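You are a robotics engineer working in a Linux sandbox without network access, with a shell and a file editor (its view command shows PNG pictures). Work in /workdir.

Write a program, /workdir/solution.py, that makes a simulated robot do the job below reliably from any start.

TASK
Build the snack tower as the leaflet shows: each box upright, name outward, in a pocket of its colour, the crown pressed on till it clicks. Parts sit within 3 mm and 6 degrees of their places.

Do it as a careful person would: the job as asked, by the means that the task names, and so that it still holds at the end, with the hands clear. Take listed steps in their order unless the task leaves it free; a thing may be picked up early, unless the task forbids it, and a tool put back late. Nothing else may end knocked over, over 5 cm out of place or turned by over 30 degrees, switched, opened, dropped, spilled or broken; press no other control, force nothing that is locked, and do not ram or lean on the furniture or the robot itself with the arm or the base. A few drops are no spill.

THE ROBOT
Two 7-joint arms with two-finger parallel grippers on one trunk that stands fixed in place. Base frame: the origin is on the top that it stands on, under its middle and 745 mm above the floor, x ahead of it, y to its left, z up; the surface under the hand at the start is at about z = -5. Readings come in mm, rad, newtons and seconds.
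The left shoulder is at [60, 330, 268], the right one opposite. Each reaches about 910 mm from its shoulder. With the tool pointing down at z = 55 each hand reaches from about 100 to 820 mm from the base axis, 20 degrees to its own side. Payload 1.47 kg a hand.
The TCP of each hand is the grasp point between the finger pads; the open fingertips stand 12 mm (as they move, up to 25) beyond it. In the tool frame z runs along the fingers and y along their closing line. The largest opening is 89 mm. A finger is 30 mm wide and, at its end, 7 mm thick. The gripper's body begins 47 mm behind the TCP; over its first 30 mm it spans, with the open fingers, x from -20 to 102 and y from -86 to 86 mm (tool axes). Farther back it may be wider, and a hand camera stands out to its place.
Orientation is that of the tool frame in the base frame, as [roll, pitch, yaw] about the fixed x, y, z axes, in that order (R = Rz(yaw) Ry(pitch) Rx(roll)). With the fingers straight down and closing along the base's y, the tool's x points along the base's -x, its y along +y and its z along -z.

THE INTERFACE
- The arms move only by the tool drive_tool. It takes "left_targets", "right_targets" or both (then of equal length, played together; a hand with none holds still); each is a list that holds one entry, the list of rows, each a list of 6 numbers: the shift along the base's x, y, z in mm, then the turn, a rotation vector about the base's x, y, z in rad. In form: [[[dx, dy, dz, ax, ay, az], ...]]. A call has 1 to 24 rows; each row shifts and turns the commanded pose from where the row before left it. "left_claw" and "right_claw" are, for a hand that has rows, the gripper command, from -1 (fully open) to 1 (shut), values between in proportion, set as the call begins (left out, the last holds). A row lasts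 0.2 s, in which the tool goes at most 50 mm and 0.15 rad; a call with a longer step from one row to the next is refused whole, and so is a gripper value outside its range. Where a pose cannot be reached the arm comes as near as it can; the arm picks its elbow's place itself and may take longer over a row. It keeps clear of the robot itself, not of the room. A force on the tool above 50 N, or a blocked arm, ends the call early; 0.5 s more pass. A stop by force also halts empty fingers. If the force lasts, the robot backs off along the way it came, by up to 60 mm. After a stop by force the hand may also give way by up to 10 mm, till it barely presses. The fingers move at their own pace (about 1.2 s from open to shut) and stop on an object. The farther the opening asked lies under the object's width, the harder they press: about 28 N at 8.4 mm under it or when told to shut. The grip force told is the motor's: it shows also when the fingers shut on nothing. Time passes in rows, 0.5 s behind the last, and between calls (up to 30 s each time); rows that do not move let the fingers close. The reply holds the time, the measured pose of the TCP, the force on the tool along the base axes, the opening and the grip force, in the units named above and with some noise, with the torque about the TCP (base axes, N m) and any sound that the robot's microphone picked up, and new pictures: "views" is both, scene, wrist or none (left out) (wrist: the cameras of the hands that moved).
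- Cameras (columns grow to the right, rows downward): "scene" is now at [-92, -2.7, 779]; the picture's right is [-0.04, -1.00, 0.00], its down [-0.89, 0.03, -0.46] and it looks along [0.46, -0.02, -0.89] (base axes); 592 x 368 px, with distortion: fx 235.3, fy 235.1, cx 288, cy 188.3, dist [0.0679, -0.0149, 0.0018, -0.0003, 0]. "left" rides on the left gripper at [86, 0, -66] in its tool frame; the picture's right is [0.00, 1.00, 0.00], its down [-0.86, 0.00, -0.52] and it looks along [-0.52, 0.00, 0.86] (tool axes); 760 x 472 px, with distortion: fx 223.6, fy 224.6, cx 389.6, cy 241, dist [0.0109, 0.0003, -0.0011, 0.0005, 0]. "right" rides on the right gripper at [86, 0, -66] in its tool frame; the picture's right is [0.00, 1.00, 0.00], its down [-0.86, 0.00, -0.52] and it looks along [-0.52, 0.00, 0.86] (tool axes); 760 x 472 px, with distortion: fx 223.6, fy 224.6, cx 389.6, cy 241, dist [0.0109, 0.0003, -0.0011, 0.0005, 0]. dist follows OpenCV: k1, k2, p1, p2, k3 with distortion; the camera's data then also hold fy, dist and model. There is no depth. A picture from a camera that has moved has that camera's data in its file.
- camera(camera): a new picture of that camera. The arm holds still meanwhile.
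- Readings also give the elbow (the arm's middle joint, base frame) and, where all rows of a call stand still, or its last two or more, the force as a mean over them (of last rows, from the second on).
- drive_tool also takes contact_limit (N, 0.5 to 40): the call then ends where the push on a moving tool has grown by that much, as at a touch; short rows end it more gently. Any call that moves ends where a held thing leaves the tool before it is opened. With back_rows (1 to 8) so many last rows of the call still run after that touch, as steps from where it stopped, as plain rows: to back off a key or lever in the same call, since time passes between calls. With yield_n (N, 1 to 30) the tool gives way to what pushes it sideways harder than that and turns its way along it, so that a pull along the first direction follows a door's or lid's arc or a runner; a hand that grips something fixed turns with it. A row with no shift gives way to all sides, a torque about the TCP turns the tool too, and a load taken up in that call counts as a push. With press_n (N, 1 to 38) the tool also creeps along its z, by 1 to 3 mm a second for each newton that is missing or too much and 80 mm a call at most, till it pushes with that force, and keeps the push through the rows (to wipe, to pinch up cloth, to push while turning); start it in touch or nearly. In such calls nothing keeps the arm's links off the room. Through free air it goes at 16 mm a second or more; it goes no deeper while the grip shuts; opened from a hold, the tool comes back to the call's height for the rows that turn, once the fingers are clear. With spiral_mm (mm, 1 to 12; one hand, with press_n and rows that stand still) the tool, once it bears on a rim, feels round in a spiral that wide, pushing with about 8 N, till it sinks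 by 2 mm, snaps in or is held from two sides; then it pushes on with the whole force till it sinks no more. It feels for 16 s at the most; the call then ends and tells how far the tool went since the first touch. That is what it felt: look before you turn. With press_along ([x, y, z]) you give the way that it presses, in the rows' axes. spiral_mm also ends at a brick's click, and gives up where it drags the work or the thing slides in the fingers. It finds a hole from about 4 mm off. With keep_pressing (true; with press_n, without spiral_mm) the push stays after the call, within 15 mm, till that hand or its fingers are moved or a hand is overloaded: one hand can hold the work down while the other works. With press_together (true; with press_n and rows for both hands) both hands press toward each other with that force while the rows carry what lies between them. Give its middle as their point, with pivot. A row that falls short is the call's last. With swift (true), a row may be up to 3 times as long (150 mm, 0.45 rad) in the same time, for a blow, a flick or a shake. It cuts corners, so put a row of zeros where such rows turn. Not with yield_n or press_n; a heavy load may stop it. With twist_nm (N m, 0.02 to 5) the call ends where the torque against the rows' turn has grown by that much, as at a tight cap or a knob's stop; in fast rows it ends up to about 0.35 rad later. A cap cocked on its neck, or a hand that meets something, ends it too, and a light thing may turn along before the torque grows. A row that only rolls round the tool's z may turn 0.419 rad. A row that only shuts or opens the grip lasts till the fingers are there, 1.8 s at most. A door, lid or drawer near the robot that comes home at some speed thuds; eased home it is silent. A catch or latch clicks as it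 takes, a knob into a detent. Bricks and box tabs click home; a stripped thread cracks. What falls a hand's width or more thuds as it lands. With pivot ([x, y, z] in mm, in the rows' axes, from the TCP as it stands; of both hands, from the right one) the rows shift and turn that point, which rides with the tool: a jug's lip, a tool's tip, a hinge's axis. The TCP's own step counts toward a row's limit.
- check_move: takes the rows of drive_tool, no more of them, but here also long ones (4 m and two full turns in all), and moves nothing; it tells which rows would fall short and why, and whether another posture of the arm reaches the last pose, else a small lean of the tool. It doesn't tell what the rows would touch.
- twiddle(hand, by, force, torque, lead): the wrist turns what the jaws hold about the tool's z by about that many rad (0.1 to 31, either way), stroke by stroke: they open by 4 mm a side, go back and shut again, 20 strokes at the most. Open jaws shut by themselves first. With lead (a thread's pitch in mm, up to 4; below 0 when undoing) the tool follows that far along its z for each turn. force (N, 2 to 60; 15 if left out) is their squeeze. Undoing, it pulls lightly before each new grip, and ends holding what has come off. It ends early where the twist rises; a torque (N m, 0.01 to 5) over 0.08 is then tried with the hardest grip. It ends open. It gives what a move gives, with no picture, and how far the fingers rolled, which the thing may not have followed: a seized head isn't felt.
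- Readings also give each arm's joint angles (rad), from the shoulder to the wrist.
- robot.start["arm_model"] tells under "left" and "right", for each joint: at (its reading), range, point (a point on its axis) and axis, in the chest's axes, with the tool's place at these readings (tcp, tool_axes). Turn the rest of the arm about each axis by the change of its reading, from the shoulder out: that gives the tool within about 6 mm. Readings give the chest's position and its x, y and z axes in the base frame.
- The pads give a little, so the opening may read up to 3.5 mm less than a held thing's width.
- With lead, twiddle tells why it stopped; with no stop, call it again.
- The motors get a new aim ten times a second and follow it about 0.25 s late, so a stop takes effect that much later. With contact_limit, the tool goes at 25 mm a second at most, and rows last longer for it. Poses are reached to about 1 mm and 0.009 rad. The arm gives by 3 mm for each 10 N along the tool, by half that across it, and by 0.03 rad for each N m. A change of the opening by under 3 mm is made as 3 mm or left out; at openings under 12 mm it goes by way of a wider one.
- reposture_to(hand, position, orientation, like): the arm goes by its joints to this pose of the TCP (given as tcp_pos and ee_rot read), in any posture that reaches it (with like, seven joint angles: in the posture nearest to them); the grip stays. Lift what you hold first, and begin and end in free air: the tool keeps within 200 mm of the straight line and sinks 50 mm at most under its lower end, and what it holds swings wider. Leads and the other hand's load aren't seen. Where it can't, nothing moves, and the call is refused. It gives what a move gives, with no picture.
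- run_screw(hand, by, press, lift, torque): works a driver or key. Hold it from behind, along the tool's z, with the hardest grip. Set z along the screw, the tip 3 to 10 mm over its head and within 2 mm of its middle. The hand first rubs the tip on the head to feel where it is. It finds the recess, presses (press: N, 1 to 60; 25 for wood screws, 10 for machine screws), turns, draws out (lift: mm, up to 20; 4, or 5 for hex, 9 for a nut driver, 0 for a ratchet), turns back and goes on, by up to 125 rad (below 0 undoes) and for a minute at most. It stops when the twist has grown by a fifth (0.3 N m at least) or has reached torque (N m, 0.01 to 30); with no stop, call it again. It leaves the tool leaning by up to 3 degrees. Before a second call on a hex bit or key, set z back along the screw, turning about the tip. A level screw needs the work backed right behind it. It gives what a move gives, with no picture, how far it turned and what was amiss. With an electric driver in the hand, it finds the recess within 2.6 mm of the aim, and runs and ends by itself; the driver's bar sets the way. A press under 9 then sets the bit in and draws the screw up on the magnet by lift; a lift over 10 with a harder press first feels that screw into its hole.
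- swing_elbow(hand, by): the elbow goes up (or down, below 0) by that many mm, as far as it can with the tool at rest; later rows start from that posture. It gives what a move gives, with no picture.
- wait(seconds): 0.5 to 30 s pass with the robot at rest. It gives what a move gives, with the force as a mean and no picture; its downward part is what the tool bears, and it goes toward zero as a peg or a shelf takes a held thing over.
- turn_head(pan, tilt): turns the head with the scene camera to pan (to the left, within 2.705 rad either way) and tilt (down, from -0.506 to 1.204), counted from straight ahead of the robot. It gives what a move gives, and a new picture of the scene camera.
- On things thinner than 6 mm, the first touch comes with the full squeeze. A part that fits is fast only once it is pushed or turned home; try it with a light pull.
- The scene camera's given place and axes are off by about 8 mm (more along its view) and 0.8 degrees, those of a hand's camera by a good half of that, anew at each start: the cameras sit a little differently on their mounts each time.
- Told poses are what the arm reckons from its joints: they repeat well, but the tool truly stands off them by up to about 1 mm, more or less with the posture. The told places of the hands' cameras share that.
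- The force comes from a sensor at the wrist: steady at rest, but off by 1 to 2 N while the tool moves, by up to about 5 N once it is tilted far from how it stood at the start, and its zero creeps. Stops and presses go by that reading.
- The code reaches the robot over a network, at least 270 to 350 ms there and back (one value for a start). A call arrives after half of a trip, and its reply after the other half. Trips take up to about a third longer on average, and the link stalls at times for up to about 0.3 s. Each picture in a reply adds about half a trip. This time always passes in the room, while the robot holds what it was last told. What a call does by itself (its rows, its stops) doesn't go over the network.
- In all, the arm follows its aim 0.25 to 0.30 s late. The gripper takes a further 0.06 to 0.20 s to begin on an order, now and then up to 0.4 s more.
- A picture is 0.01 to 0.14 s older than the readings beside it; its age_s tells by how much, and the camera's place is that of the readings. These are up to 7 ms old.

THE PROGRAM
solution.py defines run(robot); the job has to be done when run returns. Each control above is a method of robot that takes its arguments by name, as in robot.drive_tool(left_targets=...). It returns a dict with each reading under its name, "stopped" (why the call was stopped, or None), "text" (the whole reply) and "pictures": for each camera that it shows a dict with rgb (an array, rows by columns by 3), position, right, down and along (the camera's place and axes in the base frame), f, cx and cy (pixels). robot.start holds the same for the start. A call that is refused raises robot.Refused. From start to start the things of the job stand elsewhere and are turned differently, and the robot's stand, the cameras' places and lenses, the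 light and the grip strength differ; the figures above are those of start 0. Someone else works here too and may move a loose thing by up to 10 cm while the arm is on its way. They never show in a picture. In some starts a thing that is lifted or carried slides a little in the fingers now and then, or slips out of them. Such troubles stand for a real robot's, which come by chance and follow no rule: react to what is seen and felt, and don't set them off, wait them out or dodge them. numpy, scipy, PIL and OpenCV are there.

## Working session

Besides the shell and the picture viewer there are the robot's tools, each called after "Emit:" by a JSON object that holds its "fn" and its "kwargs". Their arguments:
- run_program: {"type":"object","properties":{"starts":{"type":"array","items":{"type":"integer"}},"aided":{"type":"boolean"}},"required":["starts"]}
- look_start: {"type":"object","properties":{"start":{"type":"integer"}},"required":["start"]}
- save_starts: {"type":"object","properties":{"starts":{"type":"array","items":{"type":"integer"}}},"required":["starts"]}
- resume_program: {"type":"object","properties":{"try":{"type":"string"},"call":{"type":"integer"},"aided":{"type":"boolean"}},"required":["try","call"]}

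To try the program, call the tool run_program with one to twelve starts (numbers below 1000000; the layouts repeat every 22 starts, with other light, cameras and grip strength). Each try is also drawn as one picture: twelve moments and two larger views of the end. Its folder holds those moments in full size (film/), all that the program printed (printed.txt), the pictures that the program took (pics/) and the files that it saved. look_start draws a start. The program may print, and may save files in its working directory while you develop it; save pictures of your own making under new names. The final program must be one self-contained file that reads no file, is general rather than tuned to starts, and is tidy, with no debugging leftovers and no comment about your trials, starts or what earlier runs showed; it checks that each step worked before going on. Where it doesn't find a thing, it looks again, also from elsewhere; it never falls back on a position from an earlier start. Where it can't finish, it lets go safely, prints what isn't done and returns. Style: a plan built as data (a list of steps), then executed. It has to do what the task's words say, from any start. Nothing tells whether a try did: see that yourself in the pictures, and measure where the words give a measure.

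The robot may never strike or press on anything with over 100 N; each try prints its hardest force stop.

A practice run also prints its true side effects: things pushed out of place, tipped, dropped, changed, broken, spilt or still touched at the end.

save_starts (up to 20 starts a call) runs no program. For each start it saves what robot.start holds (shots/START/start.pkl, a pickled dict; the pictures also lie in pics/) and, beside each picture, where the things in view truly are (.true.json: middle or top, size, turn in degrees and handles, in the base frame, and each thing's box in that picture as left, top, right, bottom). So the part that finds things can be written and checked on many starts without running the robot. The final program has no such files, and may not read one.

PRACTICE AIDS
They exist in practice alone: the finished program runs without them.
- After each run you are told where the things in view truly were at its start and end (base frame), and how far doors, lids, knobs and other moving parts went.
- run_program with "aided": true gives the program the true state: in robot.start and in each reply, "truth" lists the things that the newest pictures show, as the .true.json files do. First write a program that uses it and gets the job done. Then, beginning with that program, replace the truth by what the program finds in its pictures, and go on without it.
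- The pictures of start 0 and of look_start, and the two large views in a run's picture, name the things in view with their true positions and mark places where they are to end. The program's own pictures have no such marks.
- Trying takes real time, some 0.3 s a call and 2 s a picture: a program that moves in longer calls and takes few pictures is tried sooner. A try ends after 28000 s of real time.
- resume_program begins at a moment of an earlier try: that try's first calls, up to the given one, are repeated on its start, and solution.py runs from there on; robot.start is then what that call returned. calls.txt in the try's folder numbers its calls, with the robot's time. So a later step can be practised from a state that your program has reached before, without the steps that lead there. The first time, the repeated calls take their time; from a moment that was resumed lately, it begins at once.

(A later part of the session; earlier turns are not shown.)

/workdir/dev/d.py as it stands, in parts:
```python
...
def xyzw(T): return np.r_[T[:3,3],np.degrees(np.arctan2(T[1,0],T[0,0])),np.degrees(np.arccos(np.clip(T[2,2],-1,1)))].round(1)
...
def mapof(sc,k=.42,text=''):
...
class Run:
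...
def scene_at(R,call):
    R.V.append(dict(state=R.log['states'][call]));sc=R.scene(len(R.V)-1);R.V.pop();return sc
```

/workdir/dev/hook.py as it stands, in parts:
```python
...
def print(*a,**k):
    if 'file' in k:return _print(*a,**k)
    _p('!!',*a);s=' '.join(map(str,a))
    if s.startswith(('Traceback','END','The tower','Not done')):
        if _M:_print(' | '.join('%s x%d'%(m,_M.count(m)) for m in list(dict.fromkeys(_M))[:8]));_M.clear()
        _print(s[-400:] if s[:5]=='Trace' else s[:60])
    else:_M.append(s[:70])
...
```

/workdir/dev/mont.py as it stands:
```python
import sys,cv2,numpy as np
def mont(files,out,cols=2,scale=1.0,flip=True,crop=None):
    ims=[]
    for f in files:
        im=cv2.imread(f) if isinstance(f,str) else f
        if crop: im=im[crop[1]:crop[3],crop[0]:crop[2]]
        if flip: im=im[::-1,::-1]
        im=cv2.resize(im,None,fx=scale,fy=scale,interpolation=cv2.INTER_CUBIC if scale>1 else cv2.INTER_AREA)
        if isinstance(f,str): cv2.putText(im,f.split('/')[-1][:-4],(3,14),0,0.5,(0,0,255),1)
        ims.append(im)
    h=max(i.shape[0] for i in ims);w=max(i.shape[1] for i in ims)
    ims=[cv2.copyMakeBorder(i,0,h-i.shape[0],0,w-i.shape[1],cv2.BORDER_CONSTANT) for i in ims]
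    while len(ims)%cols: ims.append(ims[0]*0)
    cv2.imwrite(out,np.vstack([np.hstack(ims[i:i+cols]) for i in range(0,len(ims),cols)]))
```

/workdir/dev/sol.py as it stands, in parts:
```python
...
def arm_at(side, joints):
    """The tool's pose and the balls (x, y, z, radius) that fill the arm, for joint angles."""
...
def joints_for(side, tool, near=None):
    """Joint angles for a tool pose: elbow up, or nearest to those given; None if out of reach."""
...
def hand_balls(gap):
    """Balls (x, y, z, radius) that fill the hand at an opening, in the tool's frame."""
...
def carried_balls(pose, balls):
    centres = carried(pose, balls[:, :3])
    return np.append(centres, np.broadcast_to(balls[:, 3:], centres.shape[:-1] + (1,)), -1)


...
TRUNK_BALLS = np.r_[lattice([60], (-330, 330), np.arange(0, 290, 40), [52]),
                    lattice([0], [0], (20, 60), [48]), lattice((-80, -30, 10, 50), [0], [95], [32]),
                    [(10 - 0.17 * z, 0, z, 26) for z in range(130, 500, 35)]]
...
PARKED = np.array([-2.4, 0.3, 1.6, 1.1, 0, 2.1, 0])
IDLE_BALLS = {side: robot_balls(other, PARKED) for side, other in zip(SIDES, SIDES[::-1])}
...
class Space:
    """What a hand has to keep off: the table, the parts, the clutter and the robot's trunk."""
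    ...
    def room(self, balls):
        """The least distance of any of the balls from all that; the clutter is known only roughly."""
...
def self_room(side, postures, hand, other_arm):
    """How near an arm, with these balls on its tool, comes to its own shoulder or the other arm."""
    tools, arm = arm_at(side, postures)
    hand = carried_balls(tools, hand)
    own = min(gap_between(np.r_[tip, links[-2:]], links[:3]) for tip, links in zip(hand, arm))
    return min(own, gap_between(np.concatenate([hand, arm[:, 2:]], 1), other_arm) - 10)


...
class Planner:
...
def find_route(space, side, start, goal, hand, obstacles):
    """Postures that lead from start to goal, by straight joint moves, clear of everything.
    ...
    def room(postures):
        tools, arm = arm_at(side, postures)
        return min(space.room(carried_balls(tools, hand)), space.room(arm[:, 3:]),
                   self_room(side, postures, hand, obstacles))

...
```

Emit:
{"fn": "run_program", "kwargs": {"starts": [2,4,5,7,8,12,14,16,18,20], "aided": true}}

```text
start 2: the program ran to its end; ended at 1055 s after 529 calls; force stops 0; side effects: none; picture: runs/022_start2/film.png
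truly, at the start (base frame, mm): tower base middle [390.0, -300.0, 10.0], turned 108.0 degrees; tower drum middle [352.0, 26.0, 42.0], turned -148.0 degrees; upper tier middle [504.0, -502.0, 36.0], turned -109.0 degrees; wafer snack box middle [310.0, -139.0, 32.0], turned -44.0 degrees; cracker snack box middle [184.0, -266.0, 32.0], turned 57.0 degrees; wafer snack box middle [497.0, -137.0, 32.0], turned -12.0 degrees; cracker snack box middle [187.0, -170.0, 32.0], turned -164.0 degrees; wafer snack box middle [274.0, -83.0, 32.0], turned 108.0 degrees; cracker snack box middle [513.0, -28.0, 32.0], turned 68.0 degrees; wafer snack box middle [559.0, -247.0, 32.0], turned 51.0 degrees; cracker snack box middle [123.0, 2.0, 32.0], turned -18.0 degrees; coconut snack box middle [200.0, -35.0, 26.0], turned 146.0 degrees; coconut snack box middle [522.0, 51.0, 26.0], turned 144.0 degrees; coconut snack box middle [364.0, -99.0, 26.0], turned -128.0 degrees; coconut snack box middle [549.0, -164.0, 26.0], turned -81.0 degrees; large ribbon hoop middle [157.0, -530.0, 14.0], turned 125.0 degrees
truly, at the end (base frame, mm): tower base middle [390.0, -300.0, 10.0], turned 108.0 degrees; tower drum middle [390.0, -300.0, 56.0], turned -162.0 degrees; upper tier middle [390.0, -300.0, 129.0], turned -161.0 degrees; wafer snack box middle [454.0, -279.0, 46.0], turned 108.0 degrees; cracker snack box middle [330.0, -270.0, 46.0], turned -117.0 degrees; wafer snack box middle [326.0, -320.0, 46.0], turned -72.0 degrees; cracker snack box middle [421.0, -240.0, 46.0], turned 153.0 degrees; wafer snack box middle [368.0, -234.0, 46.0], turned -162.0 degrees; cracker snack box middle [359.0, -360.0, 46.0], turned -26.0 degrees; wafer snack box middle [411.0, -364.0,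 46.0], turned 18.0 degrees; cracker snack box middle [451.0, -330.0, 46.0], turned 62.0 degrees; coconut snack box middle [425.0, -288.0, 124.0], turned 109.0 degrees; coconut snack box middle [403.0, -334.0, 124.0], turned 19.0 degrees; coconut snack box middle [379.0, -265.0, 124.0], turned -161.0 degrees; coconut snack box middle [356.0, -312.0, 124.0], turned -71.0 degrees; large ribbon hoop middle [385.0, -301.0, 44.0], turned -71.0 degrees
fit small hoop: the small hoop stands otherwise than it did x1
The tower is built.
END real 1203 cpu 79 sim 1055 calls 529 pics 145

start 4: the program ran to its end; ended at 1028 s after 494 calls; force stops 0; side effects: none; picture: runs/022_start4/film.png
truly, at the start (base frame, mm): tower base middle [304.0, -349.0, 11.0], turned -92.0 degrees; tower drum middle [480.0, -218.0, 43.0], turned -1.0 degrees; upper tier middle [541.0, -512.0, 36.0], turned -84.0 degrees; wafer snack box middle [464.0, -374.0, 33.0], turned 6.0 degrees; cracker snack box middle [117.0, -107.0, 33.0], turned 71.0 degrees; wafer snack box middle [483.0, -37.0, 33.0], turned 9.0 degrees; cracker snack box middle [181.0, -156.0, 33.0], turned 0.0 degrees; wafer snack box middle [519.0, -340.0, 33.0], turned 111.0 degrees; cracker snack box middle [126.0, -215.0, 33.0], turned 65.0 degrees; wafer snack box middle [68.0, -58.0, 33.0], turned 109.0 degrees; cracker snack box middle [251.0, -224.0, 33.0], turned -171.0 degrees; coconut snack box middle [445.0, -136.0, 26.0], turned -69.0 degrees; coconut snack box middle [34.0, -236.0, 26.0], turned 40.0 degrees; coconut snack box middle [386.0, -221.0, 26.0], turned -16.0 degrees; coconut snack box middle [323.0, -18.0, 26.0], turned -147.0 degrees; large ribbon hoop middle [281.0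, -554.0, 14.0], turned -94.0 degrees
truly, at the end (base frame, mm): tower base middle [304.0, -349.0, 11.0], turned -92.0 degrees; tower drum middle [304.0, -350.0, 57.0], turned 87.0 degrees; upper tier middle [304.0, -349.0, 129.0], turned 86.0 degrees; wafer snack box middle [302.0, -417.0, 47.0], turned -2.0 degrees; cracker snack box middle [351.0, -399.0, 47.0], turned 43.0 degrees; wafer snack box middle [372.0, -352.0, 47.0], turned 88.0 degrees; cracker snack box middle [258.0, -300.0, 47.0], turned -137.0 degrees; wafer snack box middle [306.0, -282.0, 47.0], turned 178.0 degrees; cracker snack box middle [254.0, -396.0, 47.0], turned -47.0 degrees; wafer snack box middle [236.0, -347.0, 47.0], turned -92.0 degrees; cracker snack box middle [353.0, -303.0, 47.0], turned 133.0 degrees; coconut snack box middle [268.0, -346.0, 124.0], turned -94.0 degrees; coconut snack box middle [341.0, -351.0, 124.0], turned 85.0 degrees; coconut snack box middle [302.0, -386.0, 124.0], turned -4.0 degrees; coconut snack box middle [306.0, -312.0, 124.0], turned 176.0 degrees; large ribbon hoop middle [305.0, -356.0, 44.0], turned -2.0 degrees
fit small hoop: the small hoop stands otherwise than it did x1 | fit small hoop: the small hoop does not go down x1 | fit small hoop: there is no place to put the small hoop down x10
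Not done: fit small hoop, centre small hoop, fit crown, pres
END real 1171 cpu 89 sim 1027 calls 494 pics 133

start 5: the program ran to its end; ended at 1098 s after 524 calls; force stops 6, the hardest at 92 N; side effects: none; picture: runs/022_start5/film.png
truly, at the start (base frame, mm): tower base middle [326.0, -403.0, 7.0], turned 5.0 degrees; tower drum middle [466.0, -353.0, 39.0], turned 178.0 degrees; upper tier middle [541.0, -558.0, 33.0], turned -84.0 degrees; cracker snack box middle [544.0, -44.0, 29.0], turned -35.0 degrees; wafer snack box middle [532.0, -290.0, 29.0], turned -31.0 degrees; cracker snack box middle [154.0, -67.0, 29.0], turned 129.0 degrees; wafer snack box middle [332.0, -87.0, 29.0], turned 76.0 degrees; cracker snack box middle [168.0, -244.0, 29.0], turned 127.0 degrees; wafer snack box middle [274.0, -80.0, 29.0], turned 26.0 degrees; cracker snack box middle [471.0, -193.0, 29.0], turned 15.0 degrees; coconut snack box middle [285.0, -256.0, 23.0], turned 114.0 degrees; coconut snack box middle [382.0, -203.0, 23.0], turned 46.0 degrees; coconut snack box middle [471.0, -258.0, 23.0], turned 97.0 degrees; coconut snack box middle [112.0, -169.0, 23.0], turned -45.0 degrees; large ribbon hoop middle [314.0, -610.0, 11.0], turned -82.0 degrees; small ribbon hoop middle [526.0, -707.0, 6.0], turned -78.0 degrees
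truly, at the end (base frame, mm): tower base middle [326.0, -404.0, 7.0], turned 5.0 degrees; upper tier middle [326.0, -404.0, 126.0], turned 95.0 degrees; wafer snack box middle [259.0, -410.0, 43.0], turned -85.0 degrees; cracker snack box middle [377.0, -447.0, 43.0], turned 51.0 degrees; wafer snack box middle [319.0, -337.0, 43.0], turned -175.0 degrees; cracker snack box middle [274.0, -360.0, 43.0], turned -130.0 degrees; wafer snack box middle [394.0, -398.0, 43.0], turned 96.0 degrees; cracker snack box middle [282.0, -457.0, 43.0], turned -40.0 degrees; wafer snack box middle [331.0, -472.0, 43.0], turned 5.0 degrees; cracker snack box middle [369.0, -352.0, 43.0], turned 140.0 degrees; coconut snack box middle [363.0, -401.0, 121.0], turned 95.0 degrees; coconut snack box middle [323.0, -367.0, 121.0], turned -175.0 degrees; coconut snack box middle [330.0, -440.0, 121.0], turned 6.0 degrees; coconut snack box middle [290.0, -407.0, 121.0], turned -85.0 degrees; large ribbon hoop middle [319.0, -404.0, 41.0], turned -85.0 degrees; small ribbon hoop middle [319.0, -405.0, 118.0], turned -85.0 degrees
fit green box: the left arm was stopped on its way x1 | fit tier: a part is no longer where it was x1 | fit small hoop: the small hoop stands otherwise than it did x1
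The tower is built.
END real 1230 cpu 91 sim 1097 calls 524 pics 144

start 7: the program ran to its end; ended at 922 s after 387 calls; force stops 0; side effects: none; picture: runs/022_start7/film.png
truly, at the start (base frame, mm): tower base middle [225.0, -392.0, 8.0], turned -102.0 degrees; tower drum middle [404.0, -271.0, 41.0], turned -134.0 degrees; upper tier middle [387.0, -548.0, 34.0], turned -108.0 degrees; wafer snack box middle [41.0, -250.0, 31.0], turned -172.0 degrees; cracker snack box middle [497.0, -58.0, 31.0], turned 51.0 degrees; wafer snack box middle [440.0, -161.0, 31.0], turned -116.0 degrees; cracker snack box middle [403.0, -355.0, 31.0], turned 83.0 degrees; wafer snack box middle [402.0, -437.0, 31.0], turned 43.0 degrees; cracker snack box middle [505.0, -125.0, 31.0], turned 86.0 degrees; wafer snack box middle [254.0, -74.0, 31.0], turned 170.0 degrees; cracker snack box middle [124.0, -235.0, 31.0], turned -60.0 degrees; coconut snack box middle [306.0, -270.0, 24.0], turned 173.0 degrees; coconut snack box middle [234.0, -228.0, 24.0], turned -103.0 degrees; coconut snack box middle [270.0, -126.0, 24.0], turned -131.0 degrees; coconut snack box middle [172.0, -102.0, 24.0], turned 82.0 degrees; small ribbon hoop middle [348.0, -720.0, 8.0], turned -74.0 degrees
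truly, at the end (base frame, mm): tower base middle [267.0, -408.0, 8.0], turned -102.0 degrees; tower drum middle [267.0, -407.0, 55.0], turned 78.0 degrees; upper tier middle [387.0, -548.0, 34.0], turned -108.0 degrees; wafer snack box middle [200.0, -394.0, 45.0], turned -102.0 degrees; cracker snack box middle [324.0, -370.0, 45.0], turned 123.0 degrees; wafer snack box middle [253.0, -475.0, 45.0], turned -12.0 degrees; cracker snack box middle [304.0, -464.0, 45.0], turned 33.0 degrees; wafer snack box middle [334.0, -421.0, 45.0], turned 78.0 degrees; cracker snack box middle [210.0, -446.0, 45.0], turned -57.0 degrees; wafer snack box middle [281.0, -341.0, 45.0], turned 168.0 degrees; cracker snack box middle [123.0, -219.0, 14.0], turned -95.0 degrees; coconut snack box middle [306.0, -270.0, 24.0], turned 173.0 degrees; coconut snack box middle [151.0, 1.0, 24.0], turned 45.0 degrees; coconut snack box middle [128.0, 98.0, 24.0], turned 0.0 degrees; coconut snack box middle [213.0, -58.0, 24.0], turned 0.0 degrees; large ribbon hoop middle [92.0, -612.0, 12.0], turned -111.0 degrees
fit green box: the green box slipped out of the hand x1 | fit green box: no hand can get at the part x11
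Not done: fit green box, inspect base, fit large hoop, centr
END real 1033 cpu 133 sim 921 calls 387 pics 115

start 8: the program ran to its end; ended at 1087 s after 514 calls; force stops 0; side effects: none; picture: runs/022_start8/film.png
truly, at the start (base frame, mm): tower base middle [273.0, -227.0, 14.0], turned -102.0 degrees; tower drum middle [421.0, 80.0, 46.0], turned 52.0 degrees; upper tier middle [430.0, -446.0, 40.0], turned -99.0 degrees; wafer snack box middle [142.0, -58.0, 36.0], turned 124.0 degrees; cracker snack box middle [495.0, 105.0, 36.0], turned -106.0 degrees; wafer snack box middle [153.0, -128.0, 36.0], turned 107.0 degrees; cracker snack box middle [125.0, 14.0, 36.0], turned -173.0 degrees; wafer snack box middle [431.0, -312.0, 36.0], turned -148.0 degrees; cracker snack box middle [412.0, -201.0, 36.0], turned 60.0 degrees; wafer snack box middle [423.0, -33.0, 36.0], turned 53.0 degrees; cracker snack box middle [220.0, -77.0, 36.0], turned 37.0 degrees; coconut snack box middle [265.0, 9.0, 30.0], turned 67.0 degrees; coconut snack box middle [219.0, 42.0, 30.0], turned 55.0 degrees; coconut snack box middle [416.0, -108.0, 30.0], turned 43.0 degrees; coconut snack box middle [202.0, 186.0, 30.0], turned -127.0 degrees; large ribbon hoop middle [209.0, -453.0, 18.0], turned -98.0 degrees
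truly, at the end (base frame, mm): tower base middle [268.0, -222.0, 14.0], turned -103.0 degrees; tower drum middle [268.0, -222.0, 60.0], turned -12.0 degrees; upper tier middle [268.0, -222.0, 133.0], turned -13.0 degrees; wafer snack box middle [282.0, -156.0, 50.0], turned 167.0 degrees; cracker snack box middle [211.0, -258.0, 50.0], turned -58.0 degrees; wafer snack box middle [334.0, -237.0, 50.0], turned 78.0 degrees; cracker snack box middle [231.0, -165.0, 50.0], turned -148.0 degrees; wafer snack box middle [202.0, -208.0, 50.0], turned -102.0 degrees; cracker snack box middle [325.0, -186.0, 50.0], turned 122.0 degrees; wafer snack box middle [253.0, -289.0, 50.0], turned -13.0 degrees; cracker snack box middle [305.0, -280.0, 50.0], turned 33.0 degrees; coconut snack box middle [277.0, -186.0, 128.0], turned 165.0 degrees; coconut snack box middle [233.0, -213.0, 128.0], turned -103.0 degrees; coconut snack box middle [260.0, -257.0, 128.0], turned -13.0 degrees; coconut snack box middle [303.0, -230.0, 128.0], turned 76.0 degrees; large ribbon hoop middle [266.0, -228.0, 48.0], turned -12.0 degrees
fit large hoop: the large hoop stands otherwise than it did x1 | fit small hoop: the small hoop does not go down x1 | fit small hoop: there is no place to put the small hoop down x11
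Not done: fit small hoop, centre small hoop, fit crown, pres
END real 1337 cpu 104 sim 1086 calls 514 pics 137

start 12: the program ran to its end; ended at 1306 s after 589 calls; force stops 0; side effects: none; picture: runs/022_start12/film.png
truly, at the start (base frame, mm): tower base middle [296.0, -307.0, 10.0], turned -87.0 degrees; tower drum middle [484.0, -147.0, 43.0], turned -22.0 degrees; upper tier middle [505.0, -460.0, 36.0], turned -88.0 degrees; wafer snack box middle [458.0, -338.0, 32.0], turned -178.0 degrees; cracker snack box middle [168.0, -172.0, 32.0], turned -2.0 degrees; wafer snack box middle [145.0, -245.0, 32.0], turned 11.0 degrees; cracker snack box middle [433.0, 102.0, 32.0], turned 173.0 degrees; wafer snack box middle [256.0, -56.0, 32.0], turned -13.0 degrees; cracker snack box middle [513.0, -288.0, 32.0], turned -115.0 degrees; wafer snack box middle [357.0, -62.0, 32.0], turned 99.0 degrees; cracker snack box middle [95.0, -36.0, 32.0], turned -138.0 degrees; coconut snack box middle [291.0, 22.0, 26.0], turned -146.0 degrees; coconut snack box middle [95.0, -198.0, 26.0], turned 116.0 degrees; coconut snack box middle [360.0, -134.0, 26.0], turned 104.0 degrees; coconut snack box middle [301.0, -130.0, 26.0], turned 177.0 degrees; large ribbon hoop middle [286.0, -516.0, 14.0], turned 87.0 degrees
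truly, at the end (base frame, mm): tower base middle [296.0, -307.0, 10.0], turned -87.0 degrees; upper tier middle [297.0, -307.0, 129.0], turned -87.0 degrees; wafer snack box middle [365.0, -303.0, 46.0], turned 94.0 degrees; cracker snack box middle [246.0, -262.0, 46.0], turned -132.0 degrees; wafer snack box middle [228.0, -311.0, 46.0], turned -87.0 degrees; cracker snack box middle [341.0, -256.0, 46.0], turned 138.0 degrees; wafer snack box middle [292.0, -239.0, 46.0], turned -177.0 degrees; cracker snack box middle [347.0, -353.0, 46.0], turned 48.0 degrees; wafer snack box middle [301.0, -375.0, 46.0], turned 3.0 degrees; cracker snack box middle [252.0, -358.0, 46.0], turned -42.0 degrees; coconut snack box middle [333.0, -306.0, 124.0], turned 93.0 degrees; coconut snack box middle [260.0, -310.0, 124.0], turned -87.0 degrees; coconut snack box middle [295.0, -271.0, 124.0], turned -177.0 degrees; coconut snack box middle [299.0, -344.0, 124.0], turned 2.0 degrees; large ribbon hoop middle [296.0, -302.0, 44.0], turned -177.0 degrees; small ribbon hoop middle [297.0, -303.0, 122.0], turned -176.0 degrees
fit yellow box: the yellow box slipped out of the hand x1 | fit green box: the green box slipped out of the hand x1
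The tower is built.
END real 1406 cpu 118 sim 1306 calls 589 pics 155

start 14: the program ran to its end; ended at 1046 s after 485 calls; force stops 0; side effects: none; picture: runs/022_start14/film.png
truly, at the start (base frame, mm): tower base middle [298.0, -273.0, 7.0], turned -100.0 degrees; tower drum middle [422.0, 49.0, 39.0], turned 113.0 degrees; upper tier middle [439.0, -486.0, 33.0], turned -96.0 degrees; wafer snack box middle [463.0, -234.0, 29.0], turned -100.0 degrees; cracker snack box middle [303.0, -129.0, 29.0], turned -25.0 degrees; wafer snack box middle [340.0, -44.0, 29.0], turned -123.0 degrees; cracker snack box middle [79.0, -184.0, 29.0], turned 67.0 degrees; wafer snack box middle [117.0, 43.0, 29.0], turned 60.0 degrees; cracker snack box middle [243.0, 82.0, 29.0], turned -11.0 degrees; wafer snack box middle [171.0, 124.0, 29.0], turned -11.0 degrees; cracker snack box middle [146.0, -64.0, 29.0], turned 122.0 degrees; coconut snack box middle [210.0, 29.0, 23.0], turned 158.0 degrees; coconut snack box middle [165.0, -152.0, 23.0], turned -84.0 degrees; coconut snack box middle [346.0, 78.0, 23.0], turned 8.0 degrees; coconut snack box middle [397.0, -110.0, 23.0], turned 6.0 degrees; large ribbon hoop middle [211.0, -523.0, 11.0], turned -121.0 degrees
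truly, at the end (base frame, mm): tower base middle [298.0, -273.0, 7.0], turned -100.0 degrees; tower drum middle [298.0, -274.0, 53.0], turned 170.0 degrees; upper tier middle [299.0, -274.0, 126.0], turned -100.0 degrees; wafer snack box middle [366.0, -285.0, 43.0], turned 80.0 degrees; cracker snack box middle [259.0, -218.0, 43.0], turned -145.0 degrees; wafer snack box middle [309.0, -206.0, 43.0], turned 170.0 degrees; cracker snack box middle [242.0, -313.0, 43.0], turned -55.0 degrees; wafer snack box middle [231.0, -262.0, 43.0], turned -100.0 degrees; cracker snack box middle [337.0, -328.0, 43.0], turned 35.0 degrees; wafer snack box middle [286.0, -340.0, 43.0], turned -10.0 degrees; cracker snack box middle [353.0, -234.0, 43.0], turned 125.0 degrees; coconut snack box middle [262.0, -268.0, 121.0], turned -100.0 degrees; coconut snack box middle [305.0, -238.0, 121.0], turned 170.0 degrees; coconut snack box middle [292.0, -310.0, 121.0], turned -10.0 degrees; coconut snack box middle [335.0, -279.0, 121.0], turned 80.0 degrees; large ribbon hoop middle [297.0, -280.0, 41.0], turned -10.0 degrees
The tower is built.
END real 1196 cpu 81 sim 1046 calls 485 pics 134

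start 16: the program ran to its end; ended at 805 s after 347 calls; force stops 0; side effects: none; picture: runs/022_start16/film.png
truly, at the start (base frame, mm): tower base middle [298.0, -111.0, 11.0], turned -87.0 degrees; tower drum middle [443.0, 14.0, 44.0], turned -81.0 degrees; upper tier middle [475.0, -284.0, 37.0], turned -82.0 degrees; wafer snack box middle [77.0, -85.0, 34.0], turned -16.0 degrees; cracker snack box middle [366.0, 248.0, 34.0], turned 96.0 degrees; wafer snack box middle [262.0, 161.0, 34.0], turned 70.0 degrees; cracker snack box middle [429.0, 142.0, 34.0], turned 84.0 degrees; wafer snack box middle [436.0, 205.0, 34.0], turned -148.0 degrees; cracker snack box middle [262.0, 88.0, 34.0], turned 110.0 degrees; wafer snack box middle [467.0, -153.0, 34.0], turned -16.0 degrees; cracker snack box middle [203.0, 88.0, 34.0], turned 168.0 degrees; coconut snack box middle [298.0, 243.0, 27.0], turned 110.0 degrees; coconut snack box middle [358.0, 52.0, 27.0], turned -55.0 degrees; coconut snack box middle [161.0, -155.0, 27.0], turned -16.0 degrees; coconut snack box middle [606.0, 191.0, 27.0], turned -9.0 degrees; large ribbon hoop middle [289.0, -331.0, 15.0], turned -83.0 degrees
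truly, at the end (base frame, mm): tower base middle [298.0, -111.0, 11.0], turned -87.0 degrees; tower drum middle [298.0, -111.0, 58.0], turned 94.0 degrees; upper tier middle [475.0, -284.0, 37.0], turned -82.0 degrees; wafer snack box middle [294.0, -42.0, 48.0], turned -176.0 degrees; cracker snack box middle [343.0, -59.0, 48.0], turned 138.0 degrees; wafer snack box middle [366.0, -107.0, 48.0], turned 93.0 degrees; cracker snack box middle [253.0, -162.0, 48.0], turned -41.0 degrees; wafer snack box middle [302.0, -178.0, 48.0], turned 4.0 degrees; cracker snack box middle [247.0, -66.0, 48.0], turned -132.0 degrees; wafer snack box middle [230.0, -114.0, 48.0], turned -87.0 degrees; cracker snack box middle [349.0, -155.0, 48.0], turned 48.0 degrees; coconut snack box middle [298.0, 243.0, 27.0], turned 110.0 degrees; coconut snack box middle [358.0, 52.0, 27.0], turned -55.0 degrees; coconut snack box middle [161.0, -155.0, 27.0], turned -16.0 degrees; coconut snack box middle [606.0, 191.0, 27.0], turned -9.0 degrees; large ribbon hoop middle [289.0, -331.0, 15.0], turned -83.0 degrees
fit large hoop: the large hoop stands otherwise than it did x12
Not done: fit large hoop, centre large hoop, fit tier, fit p
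END real 927 cpu 140 sim 805 calls 347 pics 88

start 18: the program ran to its end; ended at 1267 s after 605 calls; force stops 0; side effects: none; picture: runs/022_start18/film.png
truly, at the start (base frame, mm): tower base middle [242.0, -159.0, 12.0], turned -105.0 degrees; tower drum middle [453.0, -59.0, 45.0], turned 99.0 degrees; upper tier middle [423.0, -369.0, 38.0], turned -102.0 degrees; wafer snack box middle [255.0, 166.0, 35.0], turned -128.0 degrees; cracker snack box middle [365.0, 211.0, 35.0], turned -149.0 degrees; wafer snack box middle [293.0, 12.0, 35.0], turned 157.0 degrees; cracker snack box middle [478.0, 201.0, 35.0], turned 97.0 degrees; wafer snack box middle [396.0, 66.0, 35.0], turned 64.0 degrees; cracker snack box middle [473.0, -132.0, 35.0], turned 172.0 degrees; wafer snack box middle [109.0, 19.0, 35.0], turned -173.0 degrees; cracker snack box middle [353.0, 115.0, 35.0], turned 100.0 degrees; coconut snack box middle [211.0, 35.0, 28.0], turned 115.0 degrees; coconut snack box middle [239.0, 111.0, 28.0], turned 172.0 degrees; coconut snack box middle [492.0, 114.0, 28.0], turned -4.0 degrees; coconut snack box middle [170.0, -14.0, 28.0], turned -12.0 degrees; large ribbon hoop middle [239.0, -375.0, 16.0], turned -99.0 degrees
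truly, at the end (base frame, mm): tower base middle [242.0, -159.0, 12.0], turned -105.0 degrees; tower drum middle [242.0, -159.0, 59.0], turned -105.0 degrees; upper tier middle [242.0, -159.0, 131.0], turned 74.0 degrees; wafer snack box middle [259.0, -93.0, 49.0], turned 165.0 degrees; cracker snack box middle [208.0, -101.0, 49.0], turned -150.0 degrees; wafer snack box middle [224.0, -225.0, 49.0], turned -15.0 degrees; cracker snack box middle [301.0, -125.0, 49.0], turned 120.0 degrees; wafer snack box middle [308.0, -177.0, 49.0], turned 75.0 degrees; cracker snack box middle [182.0, -193.0, 49.0], turned -60.0 degrees; wafer snack box middle [177.0, -141.0, 49.0], turned -105.0 degrees; cracker snack box middle [276.0, -218.0, 49.0], turned 30.0 degrees; coconut snack box middle [206.0, -150.0, 126.0], turned -106.0 degrees; coconut snack box middle [278.0, -170.0, 126.0], turned 74.0 degrees; coconut snack box middle [252.0, -124.0, 126.0], turned 164.0 degrees; coconut snack box middle [232.0, -194.0, 126.0], turned -16.0 degrees; large ribbon hoop middle [237.0, -158.0, 46.0], turned -105.0 degrees
fit purple box: the tier is no longer where it was x1
The tower is built.
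END real 1381 cpu 87 sim 1266 calls 605 pics 159

start 20: the program ran to its end; ended at 1317 s after 576 calls; force stops 0; side effects: none; picture: runs/022_start20/film.png
truly, at the start (base frame, mm): tower base middle [285.0, 70.0, 9.0], turned -78.0 degrees; tower drum middle [445.0, 207.0, 41.0], turned -144.0 degrees; upper tier middle [494.0, -120.0, 34.0], turned -78.0 degrees; wafer snack box middle [120.0, -22.0, 31.0], turned 59.0 degrees; cracker snack box middle [182.0, 259.0, 31.0], turned -35.0 degrees; wafer snack box middle [200.0, 319.0, 31.0], turned 9.0 degrees; cracker snack box middle [-10.0, 227.0, 31.0], turned -164.0 degrees; wafer snack box middle [439.0, 8.0, 31.0], turned -179.0 degrees; cracker snack box middle [469.0, 113.0, 31.0], turned -72.0 degrees; wafer snack box middle [91.0, 54.0, 31.0], turned 4.0 degrees; cracker snack box middle [337.0, 273.0, 31.0], turned -91.0 degrees; coconut snack box middle [41.0, 188.0, 24.0], turned 143.0 degrees; coconut snack box middle [156.0, 187.0, 24.0], turned 17.0 degrees; coconut snack box middle [432.0, 61.0, 24.0], turned 117.0 degrees; large ribbon hoop middle [236.0, -186.0, 12.0], turned -16.0 degrees; small ribbon hoop middle [538.0, -258.0, 8.0], turned -74.0 degrees
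truly, at the end (base frame, mm): tower base middle [285.0, 70.0, 9.0], turned -78.0 degrees; tower drum middle [285.0, 70.0, 55.0], turned -78.0 degrees; upper tier middle [285.0, 70.0, 127.0], turned 13.0 degrees; wafer snack box middle [300.0, 3.0, 45.0], turned 12.0 degrees; cracker snack box middle [322.0, 128.0, 45.0], turned 147.0 degrees; wafer snack box middle [272.0, 136.0, 45.0], turned -168.0 degrees; cracker snack box middle [228.0, 106.0, 45.0], turned -123.0 degrees; wafer snack box middle [219.0, 56.0, 45.0], turned -77.0 degrees; cracker snack box middle [343.0, 33.0, 45.0], turned 57.0 degrees; wafer snack box middle [351.0, 84.0, 45.0], turned 102.0 degrees; cracker snack box middle [249.0, 12.0, 45.0], turned -33.0 degrees; coconut snack box middle [55.0, 427.0, 24.0], turned -68.0 degrees; coconut snack box middle [294.0, 34.0, 122.0], turned 12.0 degrees; coconut snack box middle [250.0, 61.0, 122.0], turned -77.0 degrees; coconut snack box middle [321.0, 78.0, 122.0], turned 103.0 degrees; large ribbon hoop middle [279.0, 68.0, 42.0], turned -78.0 degrees
fit green box: a part is no longer where it was x6 | fit purple box: no hand can get at the part x12
Not done: fit purple box, inspect tier, fit small hoop, cent
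END real 1328 cpu 103 sim 1316 calls 576 pics 156
```

```bash
cd /workdir; grep -B14 -A14 "stopped on its way" runs/022_start5/trace.txt | cut -c1-260 | sed 's/  */ /g'; grep -c . runs/022_start5/calls.txt
```

```text
 track green box [56] OK m2.07 q1.42 s1.29 w4105 n87 [-0.2 -0.1 0.3 0.1 -0. 0.3]
 feel (5,) False [ 0.3 0.3 0.1 0.2 -0.2 0.1] [ 0.3 -0.4 0.7]
 held gap 16.3 F 14.2 [0.3 0. 0.2 0. 0. 0. ]
 track green box [57] OK m1.96 q1.14 s1.28 w4589 n24 [-0.6 0. 0.1 -0. 0.6 -0. ]
 track base [57] OK m1.42 q0.94 s0.86 w13192 n801 [ 0.6 1.3 -0.6 0. 0. 0. ]
 feel (5,) False [ 0.4 -0.2 0. 0.1 0. 0. ] [0.4 0.2 0. ]
 track green box [58] OK m1.96 q1.27 s1.20 w3087 n19 [ 0.2 0. -0.2 0. -0.1 0. ]
 track base [58] OK m1.25 q0.90 s0.71 w30893 n618 [ 0.5 -0.4 -0.5 0. 0. 0.1]
 feel (1.2, 3) False [ 0. -0.1 0.6 0. 0.1 0.1] [-0.1 -0.9 0.5]
 feel (2, 4) True [ 0.2 0. 3.1 0. 0.1 -0.4] [-0.2 -0.4 0.9]
 track base [59] OK m1.39 q0.91 s0.84 w13848 n810 [-0.3 0.3 0.6 -0. -0. -0.1]
 track green box [59] OK m1.63 q0.97 s1.05 w1337 n64 [-0. -0.6 1.3 -0.1 -0. -0.4]
MOVE call 211 t469 green box right 45 c21 w18 g0 lean 30/30 [ 168.2 -243.9 -8.8] [ 283.1 -456.3 6.4]
 call 213 reposture_to stopped (left hand): the force on the tool passed its limit at 60 N (the readings are from after the stop); the commanded pose is now the measured one None
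!! fit green box: the left arm was stopped on its way
MOVE call 213 t477 green box left RELAY c2 w42 g1 lean 15/15 [ 168.2 -243.9 -8.8] [ 224. -166. -8.5]
 track green box [60] OK m1.89 q1.23 s1.15 w2593 n103 [ 0.7 1.1 -1.2 0. 0. 0. ]
 track green box [61] OK m1.92 q1.29 s1.14 w6912 n103 [ 0. -0.3 0.1 -0. 0. -0. ]
 feel (5,) False [-0.1 0. -0.2 -0.2 -0. 0.3] [ 0.7 -0.1 0.3]
 held gap 40.1 F 11.3 [0.2 0. 0.5 0. 0. 0. ]
 track green box [62] OK m1.84 q1.12 s1.17 w7674 n53 [ 0.1 0. -0. 0. -0.5 0. ]
 feel (5,) False [-0.1 0.1 0.8 -0.1 0.1 -0.2] [ 0. -0.5 0.5]
 track green box [63] OK m1.91 q1.27 s1.15 w8703 n53 [ 0.1 0. 0.3 0. -0.3 0. ]
 feel (2, 4) True [ 0. -0.6 4.5 0.3 -0.2 0.1] [-0.4 -1.1 0.7]
 track green box [64] OK m1.89 q1.21 s1.16 w2510 n103 [-0.2 0.5 -0. 0.1 0. 0.3]
MOVE call 231 t524 green box right 45 c3 w18 g0 lean 15/15 [ 223.5 -166.2 -8.4] [ 283.1 -456.3 6.4]
 track green box [65] OK m2.05 q1.38 s1.27 w1355 n94 [-0.7 -0.8 0.3 -0.2 -0. -0.6]
 track green box [66] OK m2.06 q1.42 s1.28 w3897 n96 [ 0.4 -0.3 -0.2 0. 0. 0.1]
 feel (5,) False [-0.3 -0.2 -0.2 -0. -0. -0.1] [-0.2 -0.2 0.2]
524
```

```bash
cd /workdir && sed -n 209,215p runs/022_start5/calls.txt | cut -c1-420; cd dev; cat > t42.py <<'E'
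from d import *
R=Run('022_start5');sc=scene_at(R,211);l=R.V[59];print(l['side'],xyzw(l['tool']),l['gap'])
q=joints_for('left',l['tool']);print(q, abs(arm_at('left',q)[1][:8]-l['balls'][len(TRUNK_BALLS):][:8]).max())
sp=Space(sc);hand=hand_balls(round(l['gap']));rt=find_route(sp,'left',q,PARKED,hand,IDLE_BALLS['left']);print(rt)
for a,b in zip([q]+rt,rt):
  for p in np.linspace(a,b,9):
    T,B=arm_at('left',p);print(xyzw(T),round(sp.room(carried_balls(T,hand))),round(sp.room(B[3:])),round(self_room('left',p[None],hand,IDLE_BALLS['left'])))
cv2.imwrite('/tmp/a.png',mapof(sc))
E
python3 t42.py
```

```text
209 466.4 s drive_tool
210 468.6 s drive_tool
211 469.8 s drive_tool
212 474.5 s drive_tool
213 477.5 s reposture_to
214 492.2 s drive_tool
215 495.1 s reposture_to
left [ 277.7 -356.8  195.5   49.7  165. ] 32.6
[1.12 0.91 0.17 0.84 0.1  1.27 2.06] 0.7086769795896828
[array([-2.4,  0.3,  1.6,  1.1,  0. ,  2.1,  0. ])]
[ 277.7 -356.8  195.5   49.7  165. ] 30 30 56
[ 461.3 -236.7  243.3   51.9  159.8] 30 30 272
[588.4 -71.3 297.3  51.8 155.2] 30 30 434
[648.9 115.9 353.   49.6 152.1] 30 30 413
[642.7 298.4 405.8  47.2 150.8] 30 30 396
[581.5 452.9 451.7  45.9 151.5] 30 30 382
[485.  564.8 487.8  45.5 154. ] 30 30 365
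[375.1 631.2 512.6  45.3 158. ] 30 30 334
[269.1 659.1 526.   44.9 162.6] 30 30 304
```

View /workdir/runs/022_start5/film.png

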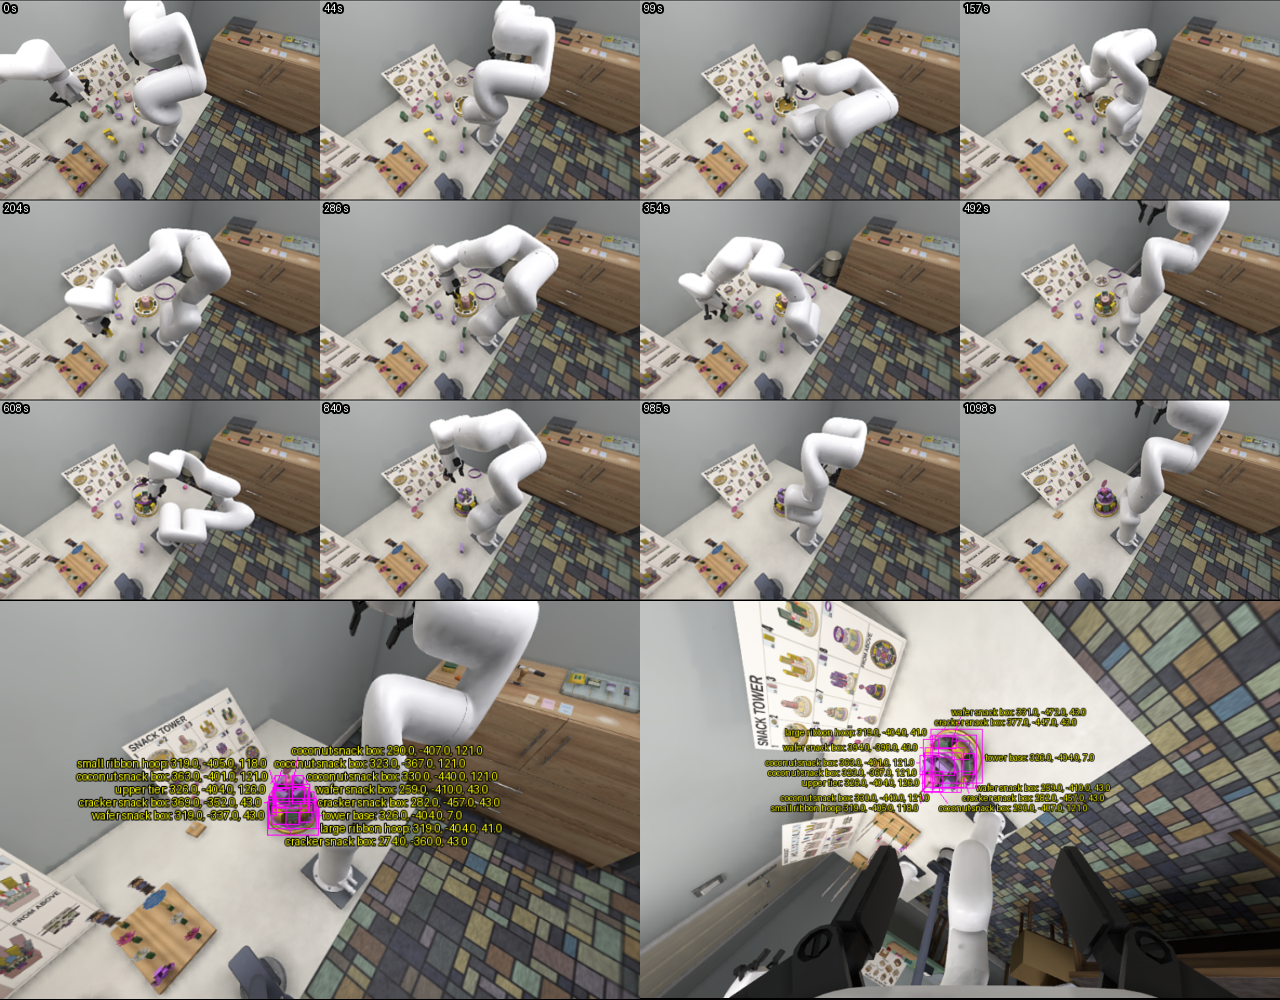

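```bash
cd /workdir && wc -l src/* && cat build.sh
```

```text
    18 src/00_head.py
    29 src/05_plan.py
    83 src/10_math.py
   285 src/20_shapes.py
   110 src/25_kinematics.py
   221 src/30_views.py
    56 src/35_calib.py
    80 src/37_colour.py
    95 src/40_kinds.py
    48 src/48_stereo.py
   341 src/50_scene.py
   256 src/60_planner.py
   149 src/70_arms.py
   378 src/80_builder.py
  2149 total
#!/bin/bash
cd /workdir; cat src/*.py > dev/sol.py
if [ "$1" = final ]; then cp dev/sol.py solution.py; elif [ -n "$1" ]; then cat dev/sol.py "$@" > solution.py; fi
```

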